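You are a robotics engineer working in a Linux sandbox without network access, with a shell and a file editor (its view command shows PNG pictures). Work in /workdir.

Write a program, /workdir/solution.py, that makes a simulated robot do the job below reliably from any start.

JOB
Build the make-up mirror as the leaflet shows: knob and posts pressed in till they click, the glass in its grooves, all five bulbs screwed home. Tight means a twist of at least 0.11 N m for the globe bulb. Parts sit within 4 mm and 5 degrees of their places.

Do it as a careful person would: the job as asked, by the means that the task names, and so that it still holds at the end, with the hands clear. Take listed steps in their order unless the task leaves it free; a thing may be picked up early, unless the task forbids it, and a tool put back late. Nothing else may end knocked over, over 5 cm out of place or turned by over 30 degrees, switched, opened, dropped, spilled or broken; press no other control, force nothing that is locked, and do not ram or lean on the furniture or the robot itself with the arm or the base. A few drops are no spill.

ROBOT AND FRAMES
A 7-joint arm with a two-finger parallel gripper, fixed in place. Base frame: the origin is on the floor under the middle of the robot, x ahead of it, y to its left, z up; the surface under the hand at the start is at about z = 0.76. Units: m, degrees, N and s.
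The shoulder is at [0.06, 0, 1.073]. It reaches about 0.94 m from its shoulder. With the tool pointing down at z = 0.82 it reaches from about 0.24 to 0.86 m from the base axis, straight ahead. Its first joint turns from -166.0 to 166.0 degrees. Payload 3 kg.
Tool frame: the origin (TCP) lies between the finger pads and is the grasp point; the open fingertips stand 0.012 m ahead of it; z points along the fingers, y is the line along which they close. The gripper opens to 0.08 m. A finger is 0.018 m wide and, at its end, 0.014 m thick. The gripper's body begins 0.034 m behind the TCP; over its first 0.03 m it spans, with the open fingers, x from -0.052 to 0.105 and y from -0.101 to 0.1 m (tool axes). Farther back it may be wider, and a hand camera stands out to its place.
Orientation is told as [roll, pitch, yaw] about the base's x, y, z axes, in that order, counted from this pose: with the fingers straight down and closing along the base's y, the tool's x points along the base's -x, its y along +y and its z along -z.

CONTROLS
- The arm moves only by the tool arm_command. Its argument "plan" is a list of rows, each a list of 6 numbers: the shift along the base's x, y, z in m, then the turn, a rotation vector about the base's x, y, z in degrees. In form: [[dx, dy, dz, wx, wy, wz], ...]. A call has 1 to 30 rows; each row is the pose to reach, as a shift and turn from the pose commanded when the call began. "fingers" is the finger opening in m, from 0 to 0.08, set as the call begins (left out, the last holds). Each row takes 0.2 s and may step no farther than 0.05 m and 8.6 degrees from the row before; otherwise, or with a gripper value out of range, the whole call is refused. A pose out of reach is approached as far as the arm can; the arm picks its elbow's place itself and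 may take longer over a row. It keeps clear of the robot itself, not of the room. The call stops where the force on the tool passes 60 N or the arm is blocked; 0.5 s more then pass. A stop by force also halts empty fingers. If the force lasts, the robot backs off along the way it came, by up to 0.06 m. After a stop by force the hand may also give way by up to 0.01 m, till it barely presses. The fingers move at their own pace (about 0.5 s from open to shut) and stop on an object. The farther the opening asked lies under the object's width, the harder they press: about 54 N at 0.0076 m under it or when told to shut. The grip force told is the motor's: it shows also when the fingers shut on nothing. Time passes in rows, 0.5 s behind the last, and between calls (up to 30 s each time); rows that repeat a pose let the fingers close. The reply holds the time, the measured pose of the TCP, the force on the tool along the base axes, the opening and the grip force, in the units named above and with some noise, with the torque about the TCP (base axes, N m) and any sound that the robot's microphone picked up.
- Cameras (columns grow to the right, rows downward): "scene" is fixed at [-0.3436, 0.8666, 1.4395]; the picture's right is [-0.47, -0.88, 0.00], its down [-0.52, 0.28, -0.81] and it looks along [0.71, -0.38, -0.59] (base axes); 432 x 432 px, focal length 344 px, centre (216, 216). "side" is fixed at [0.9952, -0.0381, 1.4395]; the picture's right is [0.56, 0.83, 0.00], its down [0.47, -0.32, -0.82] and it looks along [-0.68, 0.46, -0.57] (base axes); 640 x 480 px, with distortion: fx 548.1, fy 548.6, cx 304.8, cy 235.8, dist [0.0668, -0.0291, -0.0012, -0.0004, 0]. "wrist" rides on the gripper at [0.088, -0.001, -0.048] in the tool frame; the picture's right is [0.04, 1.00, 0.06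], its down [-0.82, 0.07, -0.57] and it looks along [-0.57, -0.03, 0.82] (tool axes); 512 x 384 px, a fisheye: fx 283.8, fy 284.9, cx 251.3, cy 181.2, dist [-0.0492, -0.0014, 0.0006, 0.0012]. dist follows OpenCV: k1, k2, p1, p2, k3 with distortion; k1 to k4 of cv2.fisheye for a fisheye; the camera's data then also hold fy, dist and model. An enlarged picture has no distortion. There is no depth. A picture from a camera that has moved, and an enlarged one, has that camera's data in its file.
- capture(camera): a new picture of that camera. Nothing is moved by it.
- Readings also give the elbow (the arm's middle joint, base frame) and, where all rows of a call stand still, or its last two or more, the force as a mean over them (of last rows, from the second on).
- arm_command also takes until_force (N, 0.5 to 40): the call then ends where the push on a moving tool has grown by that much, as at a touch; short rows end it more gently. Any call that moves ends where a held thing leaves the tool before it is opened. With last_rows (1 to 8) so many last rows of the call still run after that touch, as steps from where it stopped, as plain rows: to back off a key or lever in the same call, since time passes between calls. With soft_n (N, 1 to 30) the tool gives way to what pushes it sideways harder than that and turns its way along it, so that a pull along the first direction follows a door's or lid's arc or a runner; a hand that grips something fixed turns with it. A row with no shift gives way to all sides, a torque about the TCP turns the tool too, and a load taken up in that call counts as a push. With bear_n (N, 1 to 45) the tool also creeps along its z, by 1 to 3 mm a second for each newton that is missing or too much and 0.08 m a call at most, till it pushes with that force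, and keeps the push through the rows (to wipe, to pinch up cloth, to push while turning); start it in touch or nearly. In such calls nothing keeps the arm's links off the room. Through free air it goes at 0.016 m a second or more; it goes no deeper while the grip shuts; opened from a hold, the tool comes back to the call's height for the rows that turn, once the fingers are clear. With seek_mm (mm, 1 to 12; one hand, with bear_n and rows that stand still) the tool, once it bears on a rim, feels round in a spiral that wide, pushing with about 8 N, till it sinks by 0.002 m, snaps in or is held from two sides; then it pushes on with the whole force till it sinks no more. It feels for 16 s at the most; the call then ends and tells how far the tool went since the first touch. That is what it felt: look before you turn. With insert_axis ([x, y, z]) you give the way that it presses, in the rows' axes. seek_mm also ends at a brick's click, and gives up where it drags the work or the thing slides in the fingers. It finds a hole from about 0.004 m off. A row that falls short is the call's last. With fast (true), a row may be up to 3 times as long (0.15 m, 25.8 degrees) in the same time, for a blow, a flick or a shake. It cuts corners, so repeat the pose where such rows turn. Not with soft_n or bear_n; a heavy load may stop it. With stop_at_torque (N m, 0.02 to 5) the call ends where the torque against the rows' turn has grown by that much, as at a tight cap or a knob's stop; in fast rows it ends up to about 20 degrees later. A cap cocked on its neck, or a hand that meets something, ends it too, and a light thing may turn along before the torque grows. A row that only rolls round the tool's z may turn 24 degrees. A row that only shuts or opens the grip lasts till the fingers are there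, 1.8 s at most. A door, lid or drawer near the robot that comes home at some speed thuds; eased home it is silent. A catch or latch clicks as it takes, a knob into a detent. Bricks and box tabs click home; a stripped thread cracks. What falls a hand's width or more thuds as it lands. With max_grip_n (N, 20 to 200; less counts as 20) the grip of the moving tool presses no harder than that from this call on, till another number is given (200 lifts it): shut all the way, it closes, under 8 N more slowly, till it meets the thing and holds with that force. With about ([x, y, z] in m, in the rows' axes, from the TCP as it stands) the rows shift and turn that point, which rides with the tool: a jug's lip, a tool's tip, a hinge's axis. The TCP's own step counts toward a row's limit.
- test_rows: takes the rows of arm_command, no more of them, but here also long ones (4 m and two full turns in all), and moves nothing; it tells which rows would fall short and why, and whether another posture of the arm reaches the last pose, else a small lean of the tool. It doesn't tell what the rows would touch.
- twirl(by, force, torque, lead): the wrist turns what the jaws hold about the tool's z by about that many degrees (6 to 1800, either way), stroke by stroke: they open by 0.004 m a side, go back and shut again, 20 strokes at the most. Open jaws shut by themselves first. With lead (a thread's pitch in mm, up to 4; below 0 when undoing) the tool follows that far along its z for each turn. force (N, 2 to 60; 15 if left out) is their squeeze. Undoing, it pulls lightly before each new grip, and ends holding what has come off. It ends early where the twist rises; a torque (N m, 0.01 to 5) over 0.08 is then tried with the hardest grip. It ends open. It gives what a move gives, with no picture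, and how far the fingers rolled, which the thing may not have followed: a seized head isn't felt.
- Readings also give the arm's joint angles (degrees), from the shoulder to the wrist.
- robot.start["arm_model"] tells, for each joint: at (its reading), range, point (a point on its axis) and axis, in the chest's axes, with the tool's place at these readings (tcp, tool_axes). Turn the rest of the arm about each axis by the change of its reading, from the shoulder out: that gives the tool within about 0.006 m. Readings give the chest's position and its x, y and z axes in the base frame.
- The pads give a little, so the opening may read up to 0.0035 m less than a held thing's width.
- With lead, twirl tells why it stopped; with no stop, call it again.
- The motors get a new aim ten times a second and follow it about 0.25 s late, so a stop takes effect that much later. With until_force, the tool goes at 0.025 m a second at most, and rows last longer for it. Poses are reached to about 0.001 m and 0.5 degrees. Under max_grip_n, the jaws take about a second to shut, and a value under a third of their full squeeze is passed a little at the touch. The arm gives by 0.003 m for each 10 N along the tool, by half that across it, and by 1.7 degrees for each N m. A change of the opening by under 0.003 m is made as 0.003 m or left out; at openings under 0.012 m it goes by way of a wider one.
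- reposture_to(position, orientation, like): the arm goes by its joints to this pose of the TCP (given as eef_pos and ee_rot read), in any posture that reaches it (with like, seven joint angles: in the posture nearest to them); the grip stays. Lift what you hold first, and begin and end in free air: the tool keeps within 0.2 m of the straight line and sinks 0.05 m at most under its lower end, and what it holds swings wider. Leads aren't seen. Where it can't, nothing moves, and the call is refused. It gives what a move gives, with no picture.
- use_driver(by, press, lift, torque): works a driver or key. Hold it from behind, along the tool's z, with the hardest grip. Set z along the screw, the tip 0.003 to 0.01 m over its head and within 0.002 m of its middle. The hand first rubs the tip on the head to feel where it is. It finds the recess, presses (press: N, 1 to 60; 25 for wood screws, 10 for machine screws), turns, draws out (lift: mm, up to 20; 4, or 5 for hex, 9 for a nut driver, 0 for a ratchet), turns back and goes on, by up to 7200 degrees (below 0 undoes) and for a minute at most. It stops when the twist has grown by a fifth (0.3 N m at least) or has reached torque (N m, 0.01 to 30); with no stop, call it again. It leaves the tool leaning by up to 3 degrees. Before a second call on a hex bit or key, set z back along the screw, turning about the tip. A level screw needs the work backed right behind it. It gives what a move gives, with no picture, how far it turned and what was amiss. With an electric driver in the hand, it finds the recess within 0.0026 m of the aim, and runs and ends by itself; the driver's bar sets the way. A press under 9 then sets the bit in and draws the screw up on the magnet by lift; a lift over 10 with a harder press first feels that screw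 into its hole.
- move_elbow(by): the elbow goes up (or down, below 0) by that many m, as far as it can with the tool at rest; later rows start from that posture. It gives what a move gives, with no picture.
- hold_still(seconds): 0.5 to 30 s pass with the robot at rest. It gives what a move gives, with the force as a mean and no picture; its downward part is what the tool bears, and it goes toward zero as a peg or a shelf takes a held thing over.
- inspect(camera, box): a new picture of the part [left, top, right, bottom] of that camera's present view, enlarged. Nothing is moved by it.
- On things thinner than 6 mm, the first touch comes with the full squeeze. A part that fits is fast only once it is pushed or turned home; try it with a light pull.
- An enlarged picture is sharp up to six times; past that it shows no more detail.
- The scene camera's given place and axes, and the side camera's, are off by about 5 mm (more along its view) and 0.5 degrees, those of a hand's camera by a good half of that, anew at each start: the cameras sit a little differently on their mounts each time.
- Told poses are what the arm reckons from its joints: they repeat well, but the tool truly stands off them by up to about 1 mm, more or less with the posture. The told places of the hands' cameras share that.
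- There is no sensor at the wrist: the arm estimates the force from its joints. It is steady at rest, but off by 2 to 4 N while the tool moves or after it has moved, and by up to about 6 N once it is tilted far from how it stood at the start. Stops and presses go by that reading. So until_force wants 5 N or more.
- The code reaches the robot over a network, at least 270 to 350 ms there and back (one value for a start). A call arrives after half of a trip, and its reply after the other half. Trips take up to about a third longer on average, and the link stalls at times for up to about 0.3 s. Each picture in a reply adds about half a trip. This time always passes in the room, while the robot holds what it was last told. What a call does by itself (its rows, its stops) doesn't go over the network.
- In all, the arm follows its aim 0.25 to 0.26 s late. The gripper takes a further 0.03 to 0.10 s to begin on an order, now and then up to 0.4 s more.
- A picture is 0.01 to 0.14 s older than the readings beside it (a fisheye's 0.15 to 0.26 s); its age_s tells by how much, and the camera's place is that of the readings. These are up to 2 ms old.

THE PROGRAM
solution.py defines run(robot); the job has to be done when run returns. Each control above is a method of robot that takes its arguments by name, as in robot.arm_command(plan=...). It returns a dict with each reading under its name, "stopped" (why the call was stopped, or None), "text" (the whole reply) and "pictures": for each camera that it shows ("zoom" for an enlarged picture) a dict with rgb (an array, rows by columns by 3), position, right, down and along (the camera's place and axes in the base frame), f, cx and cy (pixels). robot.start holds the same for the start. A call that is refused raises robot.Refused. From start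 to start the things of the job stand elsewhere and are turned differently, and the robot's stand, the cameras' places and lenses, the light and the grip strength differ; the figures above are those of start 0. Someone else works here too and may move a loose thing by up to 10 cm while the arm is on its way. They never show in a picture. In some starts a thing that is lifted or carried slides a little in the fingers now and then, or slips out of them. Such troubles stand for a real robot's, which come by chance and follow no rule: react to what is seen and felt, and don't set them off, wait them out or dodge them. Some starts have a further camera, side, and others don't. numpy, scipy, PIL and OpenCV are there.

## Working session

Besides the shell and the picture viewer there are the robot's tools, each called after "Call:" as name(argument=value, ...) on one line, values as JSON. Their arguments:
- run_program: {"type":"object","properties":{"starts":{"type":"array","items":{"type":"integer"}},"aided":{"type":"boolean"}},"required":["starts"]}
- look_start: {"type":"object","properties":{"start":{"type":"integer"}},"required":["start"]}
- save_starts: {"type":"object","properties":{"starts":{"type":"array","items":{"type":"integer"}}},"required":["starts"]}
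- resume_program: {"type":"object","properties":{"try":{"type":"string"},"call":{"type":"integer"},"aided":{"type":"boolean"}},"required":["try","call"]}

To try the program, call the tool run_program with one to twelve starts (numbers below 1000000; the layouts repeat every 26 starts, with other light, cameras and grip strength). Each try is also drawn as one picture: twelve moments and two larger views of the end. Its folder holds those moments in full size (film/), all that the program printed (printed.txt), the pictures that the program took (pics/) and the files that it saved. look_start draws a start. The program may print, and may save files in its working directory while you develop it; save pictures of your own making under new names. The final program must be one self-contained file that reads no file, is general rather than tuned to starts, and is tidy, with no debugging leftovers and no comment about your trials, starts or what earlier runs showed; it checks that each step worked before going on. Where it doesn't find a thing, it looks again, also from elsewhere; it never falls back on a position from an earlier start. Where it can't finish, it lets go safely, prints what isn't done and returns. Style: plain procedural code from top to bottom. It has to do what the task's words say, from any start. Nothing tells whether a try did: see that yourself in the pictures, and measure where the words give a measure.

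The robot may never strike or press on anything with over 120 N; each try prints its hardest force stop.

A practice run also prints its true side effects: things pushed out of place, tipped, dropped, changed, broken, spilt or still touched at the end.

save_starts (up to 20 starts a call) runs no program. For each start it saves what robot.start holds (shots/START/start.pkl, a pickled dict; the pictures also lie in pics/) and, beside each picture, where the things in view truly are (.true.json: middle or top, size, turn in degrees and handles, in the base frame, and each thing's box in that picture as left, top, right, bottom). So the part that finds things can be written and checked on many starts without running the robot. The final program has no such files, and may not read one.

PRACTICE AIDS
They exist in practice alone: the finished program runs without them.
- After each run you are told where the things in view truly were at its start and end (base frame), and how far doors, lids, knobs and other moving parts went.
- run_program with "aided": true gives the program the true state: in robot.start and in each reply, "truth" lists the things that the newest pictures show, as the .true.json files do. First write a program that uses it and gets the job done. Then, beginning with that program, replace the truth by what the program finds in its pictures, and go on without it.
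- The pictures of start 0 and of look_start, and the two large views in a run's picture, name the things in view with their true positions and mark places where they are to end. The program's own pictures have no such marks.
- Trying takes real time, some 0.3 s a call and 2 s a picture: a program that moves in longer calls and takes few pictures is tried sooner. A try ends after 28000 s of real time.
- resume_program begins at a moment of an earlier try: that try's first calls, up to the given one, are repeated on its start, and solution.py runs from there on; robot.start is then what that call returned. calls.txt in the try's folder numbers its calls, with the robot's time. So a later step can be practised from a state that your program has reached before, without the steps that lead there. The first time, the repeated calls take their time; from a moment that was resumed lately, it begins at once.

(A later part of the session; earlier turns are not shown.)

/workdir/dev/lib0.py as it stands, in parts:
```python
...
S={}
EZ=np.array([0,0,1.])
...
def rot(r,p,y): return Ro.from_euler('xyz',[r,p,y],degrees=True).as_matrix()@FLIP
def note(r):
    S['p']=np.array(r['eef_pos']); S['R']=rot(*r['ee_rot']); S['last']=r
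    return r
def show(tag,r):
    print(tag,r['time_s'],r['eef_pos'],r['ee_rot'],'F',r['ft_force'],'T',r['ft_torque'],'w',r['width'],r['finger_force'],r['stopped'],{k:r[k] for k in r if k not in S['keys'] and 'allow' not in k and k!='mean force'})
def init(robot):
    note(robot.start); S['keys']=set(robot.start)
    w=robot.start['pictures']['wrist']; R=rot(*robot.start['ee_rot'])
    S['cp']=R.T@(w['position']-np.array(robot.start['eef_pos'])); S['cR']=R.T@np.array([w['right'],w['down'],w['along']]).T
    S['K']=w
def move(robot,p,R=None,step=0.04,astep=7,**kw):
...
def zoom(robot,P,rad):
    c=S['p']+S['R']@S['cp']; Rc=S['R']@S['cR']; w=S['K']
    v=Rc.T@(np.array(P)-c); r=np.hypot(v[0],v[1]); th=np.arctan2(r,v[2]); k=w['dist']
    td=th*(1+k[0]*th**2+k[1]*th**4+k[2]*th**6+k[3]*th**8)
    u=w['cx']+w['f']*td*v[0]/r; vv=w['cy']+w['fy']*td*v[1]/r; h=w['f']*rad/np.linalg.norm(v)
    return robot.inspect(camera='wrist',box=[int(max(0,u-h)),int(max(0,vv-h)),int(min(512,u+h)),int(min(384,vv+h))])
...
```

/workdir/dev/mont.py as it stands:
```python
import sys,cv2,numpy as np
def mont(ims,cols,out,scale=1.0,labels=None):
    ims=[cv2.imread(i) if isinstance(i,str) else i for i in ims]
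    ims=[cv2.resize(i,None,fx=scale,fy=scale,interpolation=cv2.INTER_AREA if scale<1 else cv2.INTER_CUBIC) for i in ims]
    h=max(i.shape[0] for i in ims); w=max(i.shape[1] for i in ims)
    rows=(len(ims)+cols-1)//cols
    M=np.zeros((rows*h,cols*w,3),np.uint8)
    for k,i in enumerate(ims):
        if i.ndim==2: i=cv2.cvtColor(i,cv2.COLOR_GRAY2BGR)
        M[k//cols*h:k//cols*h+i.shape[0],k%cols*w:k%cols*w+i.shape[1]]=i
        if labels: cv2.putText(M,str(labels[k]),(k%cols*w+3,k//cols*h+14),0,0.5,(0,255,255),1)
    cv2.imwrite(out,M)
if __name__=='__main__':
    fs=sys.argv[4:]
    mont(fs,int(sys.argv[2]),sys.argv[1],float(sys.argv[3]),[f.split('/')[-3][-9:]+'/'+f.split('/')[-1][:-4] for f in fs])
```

Call:
run_program(starts=[0], aided=true)

```text
start 0: the program ran to its end; ended at 59 s after 30 calls; force stops 0; side effects: none; picture: runs/008_start0/film.png
truly, at the start (base frame, m): mirror base middle [0.34, 0.526, 0.786], turned -47.0 degrees; mirror glass middle [0.101, 0.667, 0.826], turned 51.0 degrees; bulb rail middle [0.412, 0.242, 0.784], turned -47.0 degrees; dimmer knob middle [0.164, 0.441, 0.775], turned 81.0 degrees; grooved post middle [0.243, 0.675, 0.843], turned -41.0 degrees; grooved post middle [0.483, 0.421, 0.843], turned 133.0 degrees; globe bulb middle [0.532, 0.252, 0.796], turned 168.0 degrees; globe bulb middle [0.559, 0.185, 0.776], turned 77.0 degrees; globe bulb middle [0.237, 0.359, 0.779], turned -91.0 degrees; globe bulb middle [0.556, 0.329, 0.779], turned 99.0 degrees; globe bulb middle [0.557, 0.414, 0.779], turned 153.0 degrees; face wash tube cap middle [0.692, 0.23, 0.792], turned 132.0 degrees; teal work board middle [0.305, 0.493, 0.774], turned -47.0 degrees; face wash tube middle [0.753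, 0.284, 0.776], turned 132.0 degrees
truly, at the end (base frame, m): mirror base middle [0.343, 0.53, 0.786], turned -47.0 degrees; mirror glass middle [0.101, 0.667, 0.826], turned 51.0 degrees; bulb rail middle [0.412, 0.242, 0.784], turned -47.0 degrees; dimmer knob middle [0.321, 0.51, 0.803], turned 80.0 degrees; grooved post middle [0.243, 0.675, 0.843], turned -41.0 degrees; grooved post middle [0.419, 0.478, 0.851], turned 133.0 degrees; globe bulb middle [0.532, 0.252, 0.796], turned 168.0 degrees; globe bulb middle [0.559, 0.185, 0.776], turned 77.0 degrees; globe bulb middle [0.237, 0.359, 0.779], turned -91.0 degrees; globe bulb middle [0.556, 0.329, 0.779], turned 99.0 degrees; globe bulb middle [0.557, 0.414, 0.779], turned 153.0 degrees; teal work board middle [0.305, 0.493, 0.774], turned -47.0 degrees; make-up mirror leaflet middle [0.515, 0.798, 1.053], turned -58.0 degrees; upper vanity chest drawer middle [0.519, 0.8, 0.865], slid to 0.0 (shut 0.0, open 0.15); lower vanity chest drawer middle [0.519, 0.8, 0.794], slid to 0.0 (shut 0.0, open 0.15); vanity chest middle [0.544, 0.816, 0.945], turned 32.0 degrees
truly, parts that move: upper vanity chest drawer slides from 0 (shut) to 150 (open) mm: 0 at the start, 0 to 0 on the way, 0 at the end; lower vanity chest drawer slides from 0 (shut) to 150 (open) mm: 0 at the start, 0 to 0 on the way, 0 at the end
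 the tool's z of: [140.0, -270.0]
the tool went since the first touch: [-0.0001, -0.0007, -0.0096]
chest position: [0.0, -0.0, 1.0729]
chest axes: [[1.0, 0.0, 0.0], [0.0, 1.0, 0.0], [0.0, 0.0, 1.0]]
heard: snap
stopped in row 3: it sank and bears again, or is held from two sides; the commanded pose is now the measured one
bear 21.0 [0.3185, 0.5084, 0.8092] [0.1, -1.1, 43.1] F [-6.2, -13.6, 44.7] T [0.1, -0.2, 0.13] w 0.0228 53.8 None {}
open 23.7 [0.3192, 0.509, 0.809] [0.2, -1.1, 43.0] F [-0.7, -2.6, -0.8] T [0.26, -0.11, 0.05] w 0.0499 0.1 None {}
p 32.5 [0.4823, 0.4209, 0.9005] [0.0, 0.0, -47.1] F [-0.7, -1.5, 1.7] T [0.15, 0.07, 0.15] w 0.0499 0.0 None {}
grip 33.8 [0.4821, 0.4209, 0.9009] [0.0, 0.3, -47.1] F [-0.1, -1.8, 1.2] T [0.24, 0.14, 0.04] w 0.0228 53.7 None {}
lift 36.6 [0.4822, 0.4213, 0.966] [-0.4, 0.1, -47.1] F [0.5, -1.3, -1.6] T [0.23, 0.11, -0.24] w 0.0228 54.0 None {}
over 41.2 [0.4143, 0.4745, 0.9329] [-0.2, -0.3, -47.1] F [0.7, 0.1, -0.5] T [-0.07, 0.11, 0.09] w 0.0225 53.9 None {}
!! 44.3 [0.4145, 0.4746, 0.9293] [-0.2, -0.2, -47.1] F [1.1, 0.1, 0.9] T [-0.04, 0.26, 0.04] w 0.0228 54.1 stopped in row 5: the force on the tool changed by as much as was asked; the commanded pose now lies on the row's line, as far along as the tool got {'stopped in row 5': "the force on the tool changed by as much as was asked; the commanded pose now lies on the row's line, as far along as the tool got"}
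touch 44.3 [0.4145, 0.4746, 0.9293] [-0.2, -0.2, -47.1] F [1.1, 0.1, 0.9] T [-0.04, 0.26, 0.04] w 0.0228 54.1 stopped in row 5: the force on the tool changed by as much as was asked; the commanded pose now lies on the row's line, as far along as the tool got {'stopped in row 5': "the force on the tool changed by as much as was asked; the commanded pose now lies on the row's line, as far along as the tool got"}
seek 52.5 [0.417, 0.476, 0.9096] [-0.6, -0.1, -47.9] F [0.3, -2.2, 6.4] T [-0.06, 0.19, -0.02] w 0.0225 53.6 stopped in row 3: it sank and bears again, or is held from two sides; the commanded pose is now the measured one {'the tool went since the first touch': [0.0024, 0.0013, -0.0197], 'stopped in row 3': 'it sank and bears again, or is held from two sides; the commanded pose is now the measured one'}
bear 55.4 [0.4181, 0.4784, 0.9081] [0.2, -0.3, -47.7] F [-5.9, -9.3, 44.6] T [-0.33, 0.29, 0.14] w 0.0228 53.5 None {'heard': 'snap'}
open 57.6 [0.4185, 0.4788, 0.908] [0.5, -0.3, -47.4] F [1.3, -0.6, -0.2] T [0.16, 0.12, 0.02] w 0.0497 0.1 None {}
```

```bash
cd /workdir; head -6 runs/008_start0/printed.txt | cut -c1-250; python3 dev/mont.py tmp/a.png 3 0.9 $(ls runs/008_start0/pics/*.png | tail -n +4)
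```

```text
k 6.3 [0.1636, 0.441, 0.7814] [0.1, 0.0, 43.0] F [-0.4, -0.7, 1.2] T [0.11, 0.09, 0.01] w 0.0499 0.0 None {}
grip 7.6 [0.1634, 0.4407, 0.7811] [0.0, 0.0, 43.0] F [-0.3, -0.8, 1.1] T [0.1, 0.1, -0.01] w 0.0228 54.4 None {}
over 12.9 [0.3161, 0.5054, 0.8221] [0.0, 0.0, 43.0] F [0.5, -2.4, -0.6] T [0.21, 0.19, 0.11] w 0.0228 53.9 None {}
!! 15.4 [0.3167, 0.5055, 0.8193] [0.1, 0.0, 43.0] F [0.8, -1.6, -1.1] T [0.07, 0.03, -0.08] w 0.0228 53.7 stopped in row 5: the force on the tool changed by as much as was asked; the commanded pose now lies on the row's line, as far along as the tool
touch 15.4 [0.3167, 0.5055, 0.8193] [0.1, 0.0, 43.0] F [0.8, -1.6, -1.1] T [0.07, 0.03, -0.08] w 0.0228 53.7 stopped in row 5: the force on the tool changed by as much as was asked; the commanded pose now lies on the row's line, as far along as the t
seek 18.1 [0.3163, 0.5047, 0.8094] [-0.1, 0.0, 43.1] F [-0.7, -2.4, 0.1] T [-0.02, -0.03, 0.23] w 0.0228 54.2 stopped in row 3: it sank and bears again, or is held from two sides; the commanded pose is now the measured one {'the tool went since the f
```

View /workdir/tmp/a.png

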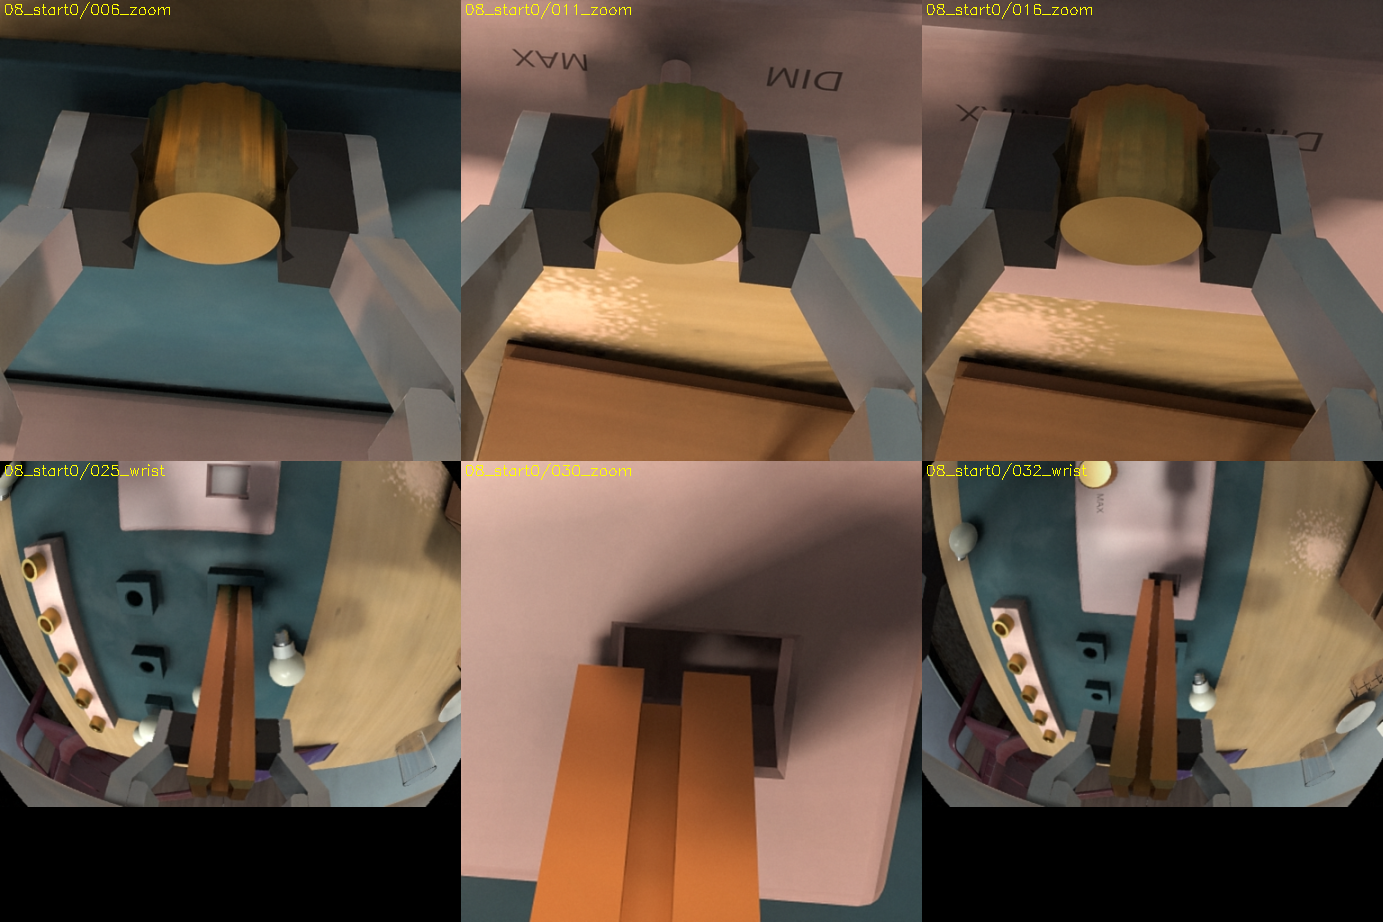

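```bash
cd /workdir
cat dev/lib0.py > solution.py; cat >> solution.py <<'EOF'
def run(robot):
    init(robot)
    a=np.radians(-47); ex=np.array([np.cos(a),np.sin(a),0]); ey=np.array([-np.sin(a),np.cos(a),0])
    o=np.array([.3384,.5256,.766])
    P=lambda x,y,z:o+(x*ex+y*ey+np.array([0,0,z]))
    def still(tag,n=2,**kw): show(tag,note(robot.arm_command(plan=[[0]*6]*n,**kw)))
    k=np.array([.48215,.42138,.766])
    R=rot(0,0,-47)
    move(robot,k+.25*EZ,R,fingers=.05)
    c=S['p'].copy(); R0=S['R'].copy()
    for d,n in [([0,0,0],1),([0,0,0],5),([0,0,-20],4),([0,0,0],3),([0,0,-2],1),([0,0,-2],1),([0,0,-2],1),([0,0,-2],1),([.4,0,0],1),([.4,0,0],1),([.4,0,0],1),([-.4,0,0],1),([-.4,0,0],1),([0,.4,0],1),([0,.4,0],1),([0,0,0],5),([0,0,-2],2),([0,0,-2],2),([0,0,-6],6),([0,0,-6],6),([0,0,0],10)]:
        d=np.array(d)/1000; c=c+d
        r=note(robot.arm_command(plan=[list(map(float,np.r_[d*(i+1)/n,0,0,0])) for i in range(n)]))
        print(d*1000,n,((S['p']-c)*1000).round(1),((S['p']+S['R'][:,2]*.135-c-R0[:,2]*.135)*1000).round(1),r['ee_rot'],r['ft_force'],r['ft_torque'])
    move(robot,k+.18*EZ,R); show('p',move(robot,k+.135*EZ,R,step=.01))
    still('grip',1,fingers=0)
    show('lift',move(robot,k+.2*EZ,R,step=.01)); move(robot,P(.0897,.0209,.2),R); show('over',move(robot,P(.0897,.0209,.135+.028+.004),R,step=.01))
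    move(robot,P(.0897,.0209,.135),R,step=.002,until_force=6)
    still('seek',3,bear_n=45,seek_mm=1)
    still('open',1,fingers=.05)
    move(robot,S['p']+.08*EZ,R)
    b=np.array([.5303,.2521,.8055])
    move(robot,b+.2*EZ,R); R=rot(0,0,0); move(robot,b+.03*EZ,R); move(robot,b,R,step=.01)
    still('grip',1,fingers=0,max_grip_n=25); zoom(robot,S['p']-.01*EZ,.035)
    move(robot,b+.06*EZ,R)
    s=np.array([.4102,.2418,.8014])
    move(robot,s+.06*EZ,R); show('over',move(robot,s+.041*EZ,R,step=.005))
    move(robot,s+.02*EZ,R,step=.002,until_force=6); zoom(robot,S['p']-.01*EZ,.035)
    still('open',1,fingers=.045); zoom(robot,S['p']-.01*EZ,.035)
    for i in range(2):
        r=note(robot.twirl(by=540,force=15,torque=0.13,lead=2.8)); show('tw',r); zoom(robot,S['p']-.01*EZ,.035)
EOF
```

```text
(no output)
```

Call:
run_program(starts=[0], aided=true)

```text
start 0: the program ran to its end; ended at 167 s after 48 calls; force stops 0; side effects: the hand isn't clear of mir bulb0; picture: runs/009_start0/film.png
truly, at the start (base frame, m): mirror base middle [0.34, 0.526, 0.786], turned -47.0 degrees; mirror glass middle [0.101, 0.667, 0.826], turned 51.0 degrees; bulb rail middle [0.412, 0.242, 0.784], turned -47.0 degrees; dimmer knob middle [0.164, 0.441, 0.775], turned 81.0 degrees; grooved post middle [0.243, 0.675, 0.843], turned -41.0 degrees; grooved post middle [0.483, 0.421, 0.843], turned 133.0 degrees; globe bulb middle [0.532, 0.252, 0.796], turned 168.0 degrees; globe bulb middle [0.559, 0.185, 0.776], turned 77.0 degrees; globe bulb middle [0.237, 0.359, 0.779], turned -91.0 degrees; globe bulb middle [0.556, 0.329, 0.779], turned 99.0 degrees; globe bulb middle [0.557, 0.414, 0.779], turned 153.0 degrees; face wash tube cap middle [0.692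, 0.23, 0.792], turned 132.0 degrees; teal work board middle [0.305, 0.493, 0.774], turned -47.0 degrees; face wash tube middle [0.753, 0.284, 0.776], turned 132.0 degrees
truly, at the end (base frame, m): mirror base middle [0.34, 0.525, 0.786], turned -47.0 degrees; mirror glass middle [0.101, 0.667, 0.826], turned 51.0 degrees; bulb rail middle [0.41, 0.241, 0.784], turned -75.0 degrees; dimmer knob middle [0.164, 0.441, 0.775], turned 81.0 degrees; grooved post middle [0.243, 0.675, 0.843], turned -41.0 degrees; grooved post middle [0.416, 0.474, 0.852], turned 133.0 degrees; globe bulb middle [0.41, 0.241, 0.816], turned 10.0 degrees; globe bulb middle [0.559, 0.185, 0.776], turned 77.0 degrees; globe bulb middle [0.237, 0.359, 0.779], turned -91.0 degrees; globe bulb middle [0.556, 0.329, 0.78], turned 99.0 degrees; globe bulb middle [0.557, 0.414, 0.78], turned 153.0 degrees; teal work board middle [0.305, 0.493, 0.774], turned -47.0 degrees; face wash tube cap middle [0.692, 0.23, 0.792], turned 132.0 degrees; face wash tube middle [0.753, 0.284, 0.776], turned 132.0 degrees
truly, parts that move: upper vanity chest drawer slides from 0 (shut) to 150 (open) mm: 0 at the start, 0 to 0 on the way, 0 at the end
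0, 0.08, 0.1]
[ 0.  0. -6.] 6 [ 0.2 -0.4  0.7] [ 0.2 -0.1  0.7] [0.2, 0.0, -47.0] [0.0, -1.1, 1.1] [0.03, -0.03, 0.1]
[0. 0. 0.] 10 [ 0.2 -0.4  0.8] [ 0.2 -0.1  0.8] [0.2, 0.0, -47.0] [0.0, -1.1, 1.0] [0.04, -0.02, 0.11]
p 35.3 [0.4825, 0.4218, 0.9009] [0.1, 0.0, -47.0] F [-0.6, -0.9, -0.6] T [0.02, -0.09, -0.04] w 0.0499 0.0 None {}
grip 36.6 [0.4825, 0.4218, 0.9011] [0.2, 0.0, -47.0] F [-0.8, -0.9, -0.7] T [0.0, -0.11, -0.04] w 0.0228 54.0 None {}
lift 38.8 [0.4826, 0.421, 0.9662] [-0.3, 0.2, -47.0] F [-0.4, -0.8, -0.2] T [0.06, 0.03, -0.02] w 0.0228 54.3 None {}
over 42.0 [0.4153, 0.4738, 0.9327] [0.5, -0.2, -47.0] F [1.2, -1.4, 0.6] T [0.08, 0.04, -0.05] w 0.0228 53.8 None {}
!! 45.6 [0.4153, 0.4742, 0.9101] [0.1, -0.2, -47.0] F [0.8, -1.4, 1.2] T [0.12, 0.14, 0.09] w 0.0228 54.4 stopped in row 13: the force on the tool changed by as much as was asked; the commanded pose now lies on the row's line, as far along as the tool got {'stopped in row 13': "the force on the tool changed by as much as was asked; the commanded pose now lies on the row's line, as far along as the tool got"}
seek 63.1 [0.4152, 0.4748, 0.9099] [0.1, -0.1, -46.7] F [-0.1, -1.0, 7.8] T [-0.16, 0.09, -0.07] w 0.0225 54.0 None {'the tool went since the first touch': [-0.0003, 0.0002, 0.0]}
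open 64.9 [0.4153, 0.4747, 0.9099] [0.1, 0.0, -46.7] F [-0.1, -0.3, 0.4] T [-0.06, 0.07, -0.02] w 0.0497 0.1 None {}
grip 74.2 [0.5301, 0.2522, 0.8064] [-0.2, -0.3, 0.0] F [0.5, -0.8, 1.3] T [0.1, 0.24, 0.07] w 0.0327 26.8 None {}
over 79.5 [0.4108, 0.242, 0.8426] [0.1, 0.0, 0.0] F [0.1, -0.6, -0.3] T [-0.03, 0.02, 0.18] w 0.0327 26.6 None {}
!! 81.8 [0.4108, 0.2417, 0.8325] [-0.1, 0.0, -0.1] F [0.1, -1.4, 1.7] T [-0.01, 0.07, 0.1] w 0.0327 26.4 stopped in row 7: the force on the tool changed by as much as was asked; the commanded pose now lies on the row's line, as far along as the tool got {'stopped in row 7': "the force on the tool changed by as much as was asked; the commanded pose now lies on the row's line, as far along as the tool got"}
open 83.8 [0.4108, 0.2418, 0.8325] [-0.1, 0.0, -0.1] F [0.1, -1.4, 0.8] T [-0.01, 0.07, 0.11] w 0.0446 0.0 None {}
tw 127.1 [0.4113, 0.2406, 0.828] [0.1, 0.3, -0.5] F [-0.1, -1.3, -0.5] T [0.15, 0.08, -0.02] w 0.0508 0.2 None {'fingers rolled': 540.0, 'strokes': 4}
tw 166.6 [0.4099, 0.2415, 0.8256] [1.0, -0.3, 71.2] F [1.7, -0.8, -1.0] T [-0.02, 0.24, 0.07] w 0.0508 0.0 the twist at the wrist rose to the torque asked for {'fingers rolled': 338.0, 'strokes': 4}
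```

```bash
cd /workdir; head -26 runs/009_start0/printed.txt | cut -c1-150; python3 dev/mont.py tmp/a.png 5 0.7 $(ls runs/009_start0/pics/*.png | tail -n +4)
```

```text
[0. 0. 0.] 1 [-0.3 -0.5  0.4] [-0.3 -0.2  0.4] [0.2, 0.0, -47.0] [0.8, -1.3, -0.3] [0.2, -0.09, 0.03]
[0. 0. 0.] 5 [-0.3 -0.5  0.4] [-0.3 -0.2  0.4] [0.2, 0.0, -47.0] [0.8, -1.2, -0.2] [0.19, -0.11, 0.03]
[  0.   0. -20.] 4 [ 0.  -0.4  0.6] [ 0.  -0.1  0.6] [0.2, 0.0, -47.0] [0.5, -0.3, 0.9] [0.03, 0.06, 0.04]
[0. 0. 0.] 3 [-0.1 -0.5  0.7] [-0.1 -0.2  0.7] [0.2, 0.0, -47.0] [0.5, -0.4, 1.1] [0.02, 0.05, 0.04]
[ 0.  0. -2.] 1 [ 0.  -0.5  0.6] [ 0.  -0.2  0.6] [0.2, 0.0, -47.0] [0.6, -0.3, 1.0] [0.02, 0.04, 0.1]
[ 0.  0. -2.] 1 [ 0.2 -0.5  0.1] [ 0.2 -0.2  0.1] [0.2, 0.0, -47.0] [1.0, -0.8, 0.5] [0.03, 0.08, 0.01]
[ 0.  0. -2.] 1 [ 0.  -0.3  0.1] [0.  0.  0.1] [0.2, 0.0, -47.0] [0.7, -0.6, 0.1] [-0.02, 0.05, 0.06]
[ 0.  0. -2.] 1 [ 0.3 -0.5  0.1] [ 0.3 -0.2  0.1] [0.2, 0.0, -47.0] [0.7, -0.5, 0.0] [-0.01, 0.07, 0.1]
[0.4 0.  0. ] 1 [-0.2 -0.5  0.3] [-0.2 -0.2  0.3] [0.2, 0.0, -47.0] [0.5, -0.7, 0.1] [0.01, 0.04, 0.11]
[0.4 0.  0. ] 1 [-0.6 -0.5  0.3] [-0.6 -0.2  0.3] [0.2, 0.0, -47.0] [0.5, -0.7, 0.1] [0.02, 0.05, 0.1]
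[0.4 0.  0. ] 1 [-0.  -1.2  0.4] [ 0.  -0.9  0.4] [0.2, 0.0, -47.0] [0.6, -0.7, -0.2] [-0.08, 0.17, 0.03]
[-0.4  0.   0. ] 1 [-0.8 -0.4  0.4] [-0.8 -0.1  0.4] [0.2, 0.0, -47.0] [0.5, -1.1, -0.3] [0.0, 0.12, 0.03]
[-0.4  0.   0. ] 1 [-0.3 -0.4  0.5] [-0.3 -0.1  0.5] [0.2, 0.0, -47.0] [0.5, -1.2, -0.3] [0.01, 0.12, 0.03]
[0.  0.4 0. ] 1 [-0.3 -0.8  0.5] [-0.3 -0.5  0.5] [0.2, 0.0, -47.0] [0.6, -1.1, -0.3] [-0.01, 0.12, 0.04]
[0.  0.4 0. ] 1 [ 0.3 -0.3  0.1] [0.3 0.  0.1] [0.2, 0.0, -47.0] [0.6, -1.5, -0.3] [0.04, 0.16, 0.04]
[0. 0. 0.] 5 [ 0.3 -0.4  0.2] [ 0.3 -0.1  0.2] [0.2, 0.0, -47.0] [0.6, -1.6, -0.1] [0.05, 0.16, 0.05]
[ 0.  0. -2.] 2 [ 0.4 -0.3 -0.1] [ 0.4  0.  -0.1] [0.2, 0.0, -47.0] [0.3, -1.2, 0.7] [0.11, 0.04, 0.02]
[ 0.  0. -2.] 2 [ 0.2 -0.2  0.9] [0.2 0.1 0.9] [0.2, 0.0, -47.0] [0.6, -1.0, 0.7] [0.13, 0.1, 0.08]
[ 0.  0. -6.] 6 [ 0.3 -0.4  0.3] [ 0.3 -0.1  0.3] [0.2, 0.0, -47.0] [-0.1, -1.2, 1.1] [0.0, 0.08, 0.1]
[ 0.  0. -6.] 6 [ 0.2 -0.4  0.7] [ 0.2 -0.1  0.7] [0.2, 0.0, -47.0] [0.0, -1.1, 1.1] [0.03, -0.03, 0.1]
[0. 0. 0.] 10 [ 0.2 -0.4  0.8] [ 0.2 -0.1  0.8] [0.2, 0.0, -47.0] [0.0, -1.1, 1.0] [0.04, -0.02, 0.11]
p 35.3 [0.4825, 0.4218, 0.9009] [0.1, 0.0, -47.0] F [-0.6, -0.9, -0.6] T [0.02, -0.09, -0.04] w 0.0499 0.0 None {}
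grip 36.6 [0.4825, 0.4218, 0.9011] [0.2, 0.0, -47.0] F [-0.8, -0.9, -0.7] T [0.0, -0.11, -0.04] w 0.0228 54.0 None {}
lift 38.8 [0.4826, 0.421, 0.9662] [-0.3, 0.2, -47.0] F [-0.4, -0.8, -0.2] T [0.06, 0.03, -0.02] w 0.0228 54.3 None {}
over 42.0 [0.4153, 0.4738, 0.9327] [0.5, -0.2, -47.0] F [1.2, -1.4, 0.6] T [0.08, 0.04, -0.05] w 0.0228 53.8 None {}
!! 45.6 [0.4153, 0.4742, 0.9101] [0.1, -0.2, -47.0] F [0.8, -1.4, 1.2] T [0.12, 0.14, 0.09] w 0.0228 54.4 stopped in row 13: the force on the tool cha
```

View /workdir/tmp/a.png

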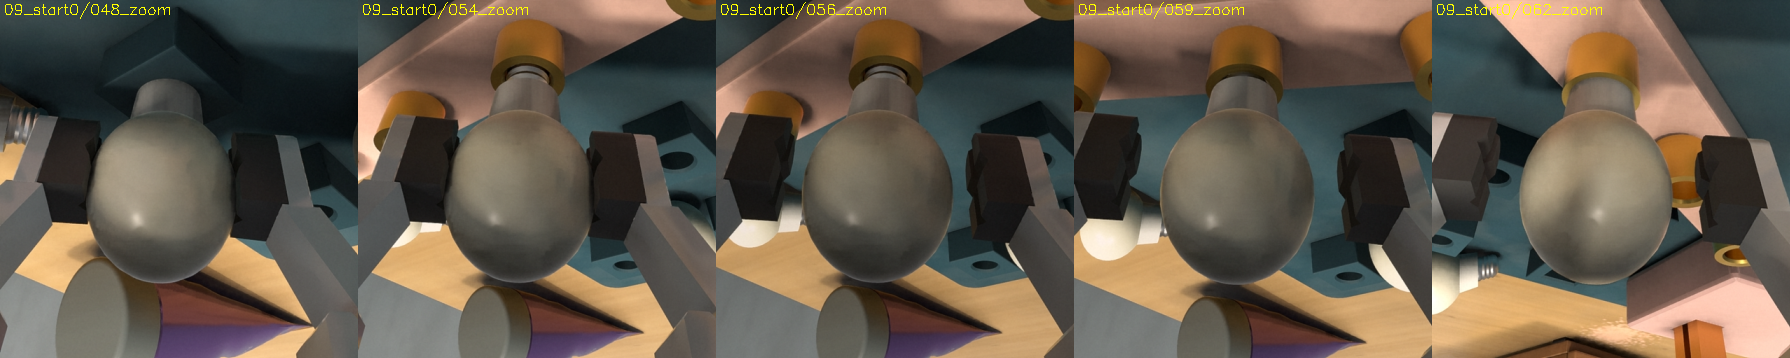

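```bash
cd /workdir
cat > src/a_head.py <<'EOF'
"""Builds the make-up mirror: knob, two posts, glass, bulb rail and five bulbs.

A pose is a pair (position in m, 3 x 3 matrix of axes) in the base frame. The drawings of
the parts are in mm; they are scaled by the kit's size, which is measured on the mirror base.
"""
import cv2
import numpy as np
from scipy import ndimage, signal
from scipy.spatial.transform import Rotation

MM = 0.001
EX, EY, EZ = np.eye(3)
LEVEL = np.eye(3)
TOOL_DOWN = np.diag([-1.0, 1.0, -1.0])

ARM = {}    # the robot, its last readings and what it holds
KIT = {}    # the kit's size and the surroundings
PLACE = {}  # the last seen pose of each part, by name


# ------------------------------------------------------------------ geometry

def unit(vector):
    return vector / np.maximum(np.linalg.norm(vector, axis=-1, keepdims=True), 1e-12)


def length(vector):
    return float(np.linalg.norm(vector))


def turn(vector):
    """The matrix of a rotation vector in degrees."""
    return cv2.Rodrigues(np.radians(np.asarray(vector, float)))[0]


def turn_of(matrix):
    return Rotation.from_matrix(matrix).as_rotvec(degrees=True)


def swing(start, end):
    """The shortest rotation vector that takes one direction to another."""
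    across = np.cross(start, end)
    return unit(across) * np.degrees(np.arctan2(length(across), start @ end))


def heading(vector):
    return np.degrees(np.arctan2(vector[..., 1], vector[..., 0]))


def wrapped(angle, low=-180.0):
    return (angle - low) % 360 + low


def compose(outer, inner):
    return outer[0] + outer[1] @ inner[0], outer[1] @ inner[1]


def inverse(pose):
    return -pose[1].T @ pose[0], pose[1].T


def shifted(pose, shift):
    return pose[0] + shift, pose[1]


def on_part(pose, points):
    """Points of a part's drawing, in the base frame."""
    return pose[0] + np.asarray(points, float) @ pose[1].T * (KIT['scale'] * MM)


def tool_axes(yaw, pitch=0.0, roll=0.0):
    return turn(yaw * EZ) @ turn(pitch * EY) @ turn(roll * EX) @ TOOL_DOWN


def grid(*ranges):
    return np.stack(np.meshgrid(*ranges, indexing='ij'), axis=-1).astype(float)
EOF
cat > src/b_arm.py <<'EOF'
# ------------------------------------------------------------------ arm

def note(reply, aim=None):
    """Keeps a reply's readings. Tells whether the call ran to its end."""
    roll, pitch, yaw = reply['ee_rot']
    pose = np.array(reply['eef_pos']), tool_axes(yaw, pitch, roll)
    whole = not reply['stopped'] and 'out of reach' not in reply['text']
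    ARM.update(pose=pose, aim=pose, width=reply['width'], force=np.array(reply['ft_force']),
               torque=np.array(reply['ft_torque']), joints=np.array(reply['joint angles']))
    ARM['heard'] += str(reply.get('heard', ''))
    if aim is not None and whole:
        error = pose[0] - aim[0]
        twist = turn_of(pose[1] @ aim[1].T)
        loaded = length(ARM['force']) > 8
        share = 0.0 if loaded else 0.3 if length(error) < 1.5 * MM and length(twist) < 1 else 1.0
        ARM['aim'] = aim[0] + share * error, turn(share * twist) @ aim[1]
    return whole


def as_rows(poses):
    position, axes = ARM['aim']
    return [np.r_[p - position, turn_of(r @ axes.T)].tolist() for p, r in poses]


def follow(poses, **options):
    for first in range(0, len(poses), 20):
        part = poses[first:first + 20]
        if not note(ARM['robot'].arm_command(plan=as_rows(part), **options), part[-1]):
            return False
    return True


def set_fingers(width, squeeze=200):
    follow([ARM['aim']], fingers=float(width), max_grip_n=squeeze)


def linkage(angles):
    """The joints' points and axes and the tool's pose, for rows of joint angles."""
    model = ARM['model']
    axes, shift = np.tile(LEVEL, (len(angles), 1, 1)), np.tile(ARM['chest'], (len(angles), 1))
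    points, spins = [], []
    for joint in range(7):
        points.append(axes @ model['point'][joint] + shift)
        spins.append(axes @ model['axis'][joint])
        change = angles[:, joint, None] - model['at'][joint]
        step = Rotation.from_rotvec(spins[-1] * change, degrees=True).as_matrix()
        axes, shift = step @ axes, np.einsum('nij,nj->ni', step, shift - points[-1]) + points[-1]
    return (np.stack(points, 1), np.stack(spins, 1),
            axes @ model['tcp'] + shift, axes @ model['tool_axes'].T)


def postures(poses):
    """Elbow-up joint angles for tool poses, and the degrees left to the nearest limit."""
    positions, axes = (np.array(part) for part in zip(*poses))
    angles = np.tile([0.0, 15, 0, 115, 0, 50, 0], (len(poses), 1))
    angles[:, 0] = heading(positions - ARM['shoulder'])
    upright = axes @ TOOL_DOWN
    yaw = np.degrees(np.arctan2(upright[:, 1, 0] - upright[:, 0, 1],
                                upright[:, 0, 0] + upright[:, 1, 1]))
    angles[:, 6] = wrapped(angles[:, 0] - yaw, -225)
    for _ in range(25):
        points, spins, tcp, tool = linkage(angles)
        error = np.hstack([positions - tcp, 0.3 * np.radians(turn_of(axes @ tool.swapaxes(1, 2)))])
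        effect = np.concatenate([np.cross(spins, tcp[:, None] - points), 0.3 * spins], axis=2)
        damped = effect.swapaxes(1, 2) @ effect + 2e-4 * np.eye(6)
        change = np.degrees(effect @ np.linalg.solve(damped, error[..., None]))[..., 0]
        angles += change / np.maximum(1, np.abs(change).max(1, keepdims=True) / 15)
    low, high = ARM['model']['range'].T.copy()
    low[3] = 34  # the elbow is straight a little below this
    slack = np.minimum(angles - low, high - angles).min(1)
    return angles, np.where(np.abs(error).max(1) < MM, slack, -99)


def path(start, end, step=0.04, eased=True):
    """Poses along a straight line, rolling the way round that the last joint allows."""
    angles = postures([start, end])[0]
    if start is ARM['aim']:
        angles[0] = ARM['joints']
    sweep = wrapped(heading(end[0] - ARM['shoulder']) - heading(start[0] - ARM['shoulder']))
    lean = swing(start[1][:, 2], end[1][:, 2])
    roll = turn_of((turn(lean) @ start[1]).T @ end[1])[2]
    roll = wrapped(roll, angles[1, 6] - angles[0, 6] - sweep - 180)
    rows = max(length(end[0] - start[0]) / step, np.hypot(length(lean), roll) / 8)
    count = max(1, int(np.ceil(rows * (1.5 if eased else 1))))
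    shares = np.arange(1, count + 1) / count
    if eased:
        shares = shares ** 2 * (3 - 2 * shares)
    return [(start[0] + s * (end[0] - start[0]), turn(s * lean) @ start[1] @ turn(s * roll * EZ))
            for s in shares]


def glide(pose, step=0.04):
    return follow(path(ARM['aim'], pose, step))


def creep(pose, step=0.004, force=6):
    """Goes slowly toward a pose. Tells whether it got there without touching anything."""
    return follow(path(ARM['aim'], pose, step, eased=False), until_force=force)
EOF
cat > src/c_cam.py <<'EOF'
# ------------------------------------------------------------------ cameras

def hand_blocks(width):
    """The fingers and the hand as boxes in the tool frame: middle and half sizes in mm."""
    half = width / MM / 2
    blocks = [block for side in (-1, 1) for block in (
        ([0, side * (half + 7.2), 2.5], [9.2, 7.2, 9.2]),
        ([0, side * (half + 14.5), -10], [10, 5, 4]),
        ([0, side * (half + 19), -24], [10.5, 6.5, 10]))]
    blocks += [([0, 0, -46], [23, 101, 12]), ([0, 0, -82], [31, 103, 24]),
               ([-41, 0, -64], [12, 18, 19]),
               (ARM['camera'][0] / MM + [8, 0, -14], [19, 22, 17]), ([56, 0, -80], [26, 8, 14])]
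    return np.array(blocks, float)


def make_view(picture, on_hand=True):
    left, _, right = np.linalg.svd(np.array([picture[k] for k in ('right', 'down', 'along')]).T)
    position, axes = ARM['pose']
    blocks = hand_blocks(ARM['width'])[:7] * MM if on_hand else []
    return {'rgb': picture['rgb'], 'tone': np.sqrt(picture['rgb'].astype(np.float32) + 8),
            'told': (np.array(picture['position']), left @ right), 'on_hand': on_hand,
            'focal': np.array([picture['f'], picture.get('fy', picture['f'])]),
            'centre': np.array([picture['cx'], picture['cy']]) - 0.5,
            'model': picture.get('model'), 'dist': picture.get('dist'),
            'screens': [(position + axes @ middle, axes, half + 0.5 * MM) for middle, half in blocks]}


def eye_of(view):
    """The camera's pose, with the error of the hand camera's mount taken out."""
    mount = ARM['mount'] * view['on_hand']
    return compose(view['told'], (mount[:3] * MM, turn(mount[3:])))


def lens_gain(view, square):
    terms = {'fisheye': 4, 'radial': 2}.get(view['model'], 0)
    return 1 + sum(view['dist'][k] * square ** (k + 1) for k in range(terms))


def project(view, points):
    eye, axes = eye_of(view)
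    local = (points - eye) @ axes
    off_axis = np.hypot(local[..., 0], local[..., 1]) + 1e-12
    if view['model'] == 'fisheye':
        spread = np.arctan2(off_axis, local[..., 2])
    else:
        spread = np.minimum(off_axis / np.maximum(local[..., 2], 1e-6), 1.6 if view['model'] else 1e3)
    gain = spread * lens_gain(view, spread ** 2) / off_axis
    return local[..., :2] * gain[..., None] * view['focal'] + view['centre']


def in_picture(view, pixels, border=3):
    return np.all((pixels >= border) & (pixels < np.array(view['rgb'].shape[1::-1]) - 1 - border), -1)


def sample(image, pixels):
    return cv2.remap(image, pixels.astype(np.float32), None, cv2.INTER_LINEAR,
                     borderMode=cv2.BORDER_REPLICATE)


def in_sight(view, points, screens=()):
    """Which points lie in the picture, hidden neither by the hand nor by the given boxes."""
    eye = eye_of(view)[0]
    seen = in_picture(view, project(view, points))
    for middle, axes, half in [*view['screens'], *screens]:
        start, way = (eye - middle) @ axes, (points - eye) @ axes + 1e-12
        near, far = (-half - start) / way, (half - start) / way
        enters, leaves = np.minimum(near, far).max(-1), np.maximum(near, far).min(-1)
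        seen &= ~((enters < leaves) & (enters < 1) & (leaves > 0))
    return seen


def wide_view(camera='wrist'):
    return make_view(ARM['robot'].capture(camera=camera)['pictures'][camera], camera == 'wrist')


def close_view(point, radius):
    """An enlarged picture of the hand camera round a point."""
    lens = dict(ARM['lens'], told=compose(ARM['pose'], ARM['camera']))
    size = np.array(lens['rgb'].shape[1::-1])
    half = np.clip(lens['focal'][0] * np.arctan(radius / length(point - eye_of(lens)[0])), 30, 170)
    middle = np.clip(project(lens, point), half, size - half)
    box = [int(value) for value in np.r_[middle - half, middle + half]]
    return make_view(ARM['robot'].inspect(camera='wrist', box=box)['pictures']['zoom'])


def wake(robot):
    """Takes in the robot's state at the start."""
    start = robot.start
    for table in (ARM, KIT, PLACE):
        table.clear()
    model = {key: np.array(value, float) for key, value in start['arm_model'].items()}
    chest = np.array(start['chest position'])
    ARM.update(robot=robot, model=model, chest=chest, shoulder=chest + model['point'][0],
               mount=np.zeros(6), heard='', held=None)
    KIT.update(scale=1.0, room=None, fitted=set())
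    note(start)
    picture = start['pictures']['wrist']
    told = np.array(picture['position']), np.array([picture[k] for k in ('right', 'down', 'along')]).T
    ARM['camera'] = compose(inverse(ARM['pose']), told)
    ARM['lens'] = make_view(picture)
EOF
cat > dev/build.py <<'EOF'
import sys,glob
src='\n\n'.join(open(f).read() for f in sorted(glob.glob('/workdir/src/*.py')))
if __name__=='__main__':
    for f in sys.argv[1:]: src+='\n\n'+open(f).read()
    open('/workdir/solution.py','w').write(src)
    compile(src,'solution.py','exec')
EOF
cat > dev/off.py <<'EOF'
# offline helpers: exec this
import sys,pickle,glob,time,types
sys.path.insert(0,'/workdir/dev')
import build
open('/workdir/tmp/cur.py','w').write(build.src)
exec(compile(build.src,'/workdir/tmp/cur.py','exec'))
from mont import mont
from lst import things
np.set_printoptions(precision=2,suppress=True,linewidth=200)
def fake(start): wake(types.SimpleNamespace(start=start))
def shot(s):
    st=pickle.load(open(f'/workdir/shots/{s}/start.pkl','rb')); fake(st); return st
EOF
python3 - <<'EOF'
exec(open('dev/off.py').read())
ims=[]
for s in range(19):
    st=shot(s)
    v=make_view(st['pictures']['scene'],False)
    P=grid(np.arange(-.4,1.1,.006),np.arange(-.6,1.1,.006),[.765])[:,:,0]
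    im=sample(cv2.GaussianBlur(v['rgb'],(0,0),1.5),project(v,P)).astype(np.float32)*in_sight(v,P)[...,None]
    r,g,b=im.transpose(2,0,1)
    t=(np.minimum(g,b*1.15)-r)/(g+r+20)
    ims+=[im[...,::-1].astype(np.uint8),np.clip(t*1000,0,255).astype(np.uint8)]
mont(ims,8,'tmp/a.png',.8)
t=time.time();print(postures([(np.array([.3249,.5128,1.1255]),tool_axes(42.8,-35.1)),(np.array([0.5526, 0.2937, 1.0576]),tool_axes(45,33.2,.7)),(np.array([0.36, 0.55, 1.0]),tool_axes(45,-72)),(np.array([0.36, 0.55, 1.0]),tool_axes(60,-72)),(np.array([0.3, 0.48, 1.0]),tool_axes(60,-72))]),time.time()-t)
EOF
```

```text
(array([[  63.39,   -9.67,   -0.22,  132.87,  -27.28,   25.97,   41.75],
       [  33.53,   27.57,   -0.56,   79.92,   -5.82,  105.17,  -11.71],
       [  85.29,   10.44,  -22.17,  127.77, -147.75,   31.53,  161.47],
       [  71.6 ,   25.82,  -10.46,  137.41,    0.79,  -54.75,    4.52],
       [  74.  ,   18.11,   -8.34,  153.76,    5.54,  -63.48,    1.86]]), array([ 41.13,  45.92, -42.47, -21.75, -30.48])) 0.006552457809448242
```

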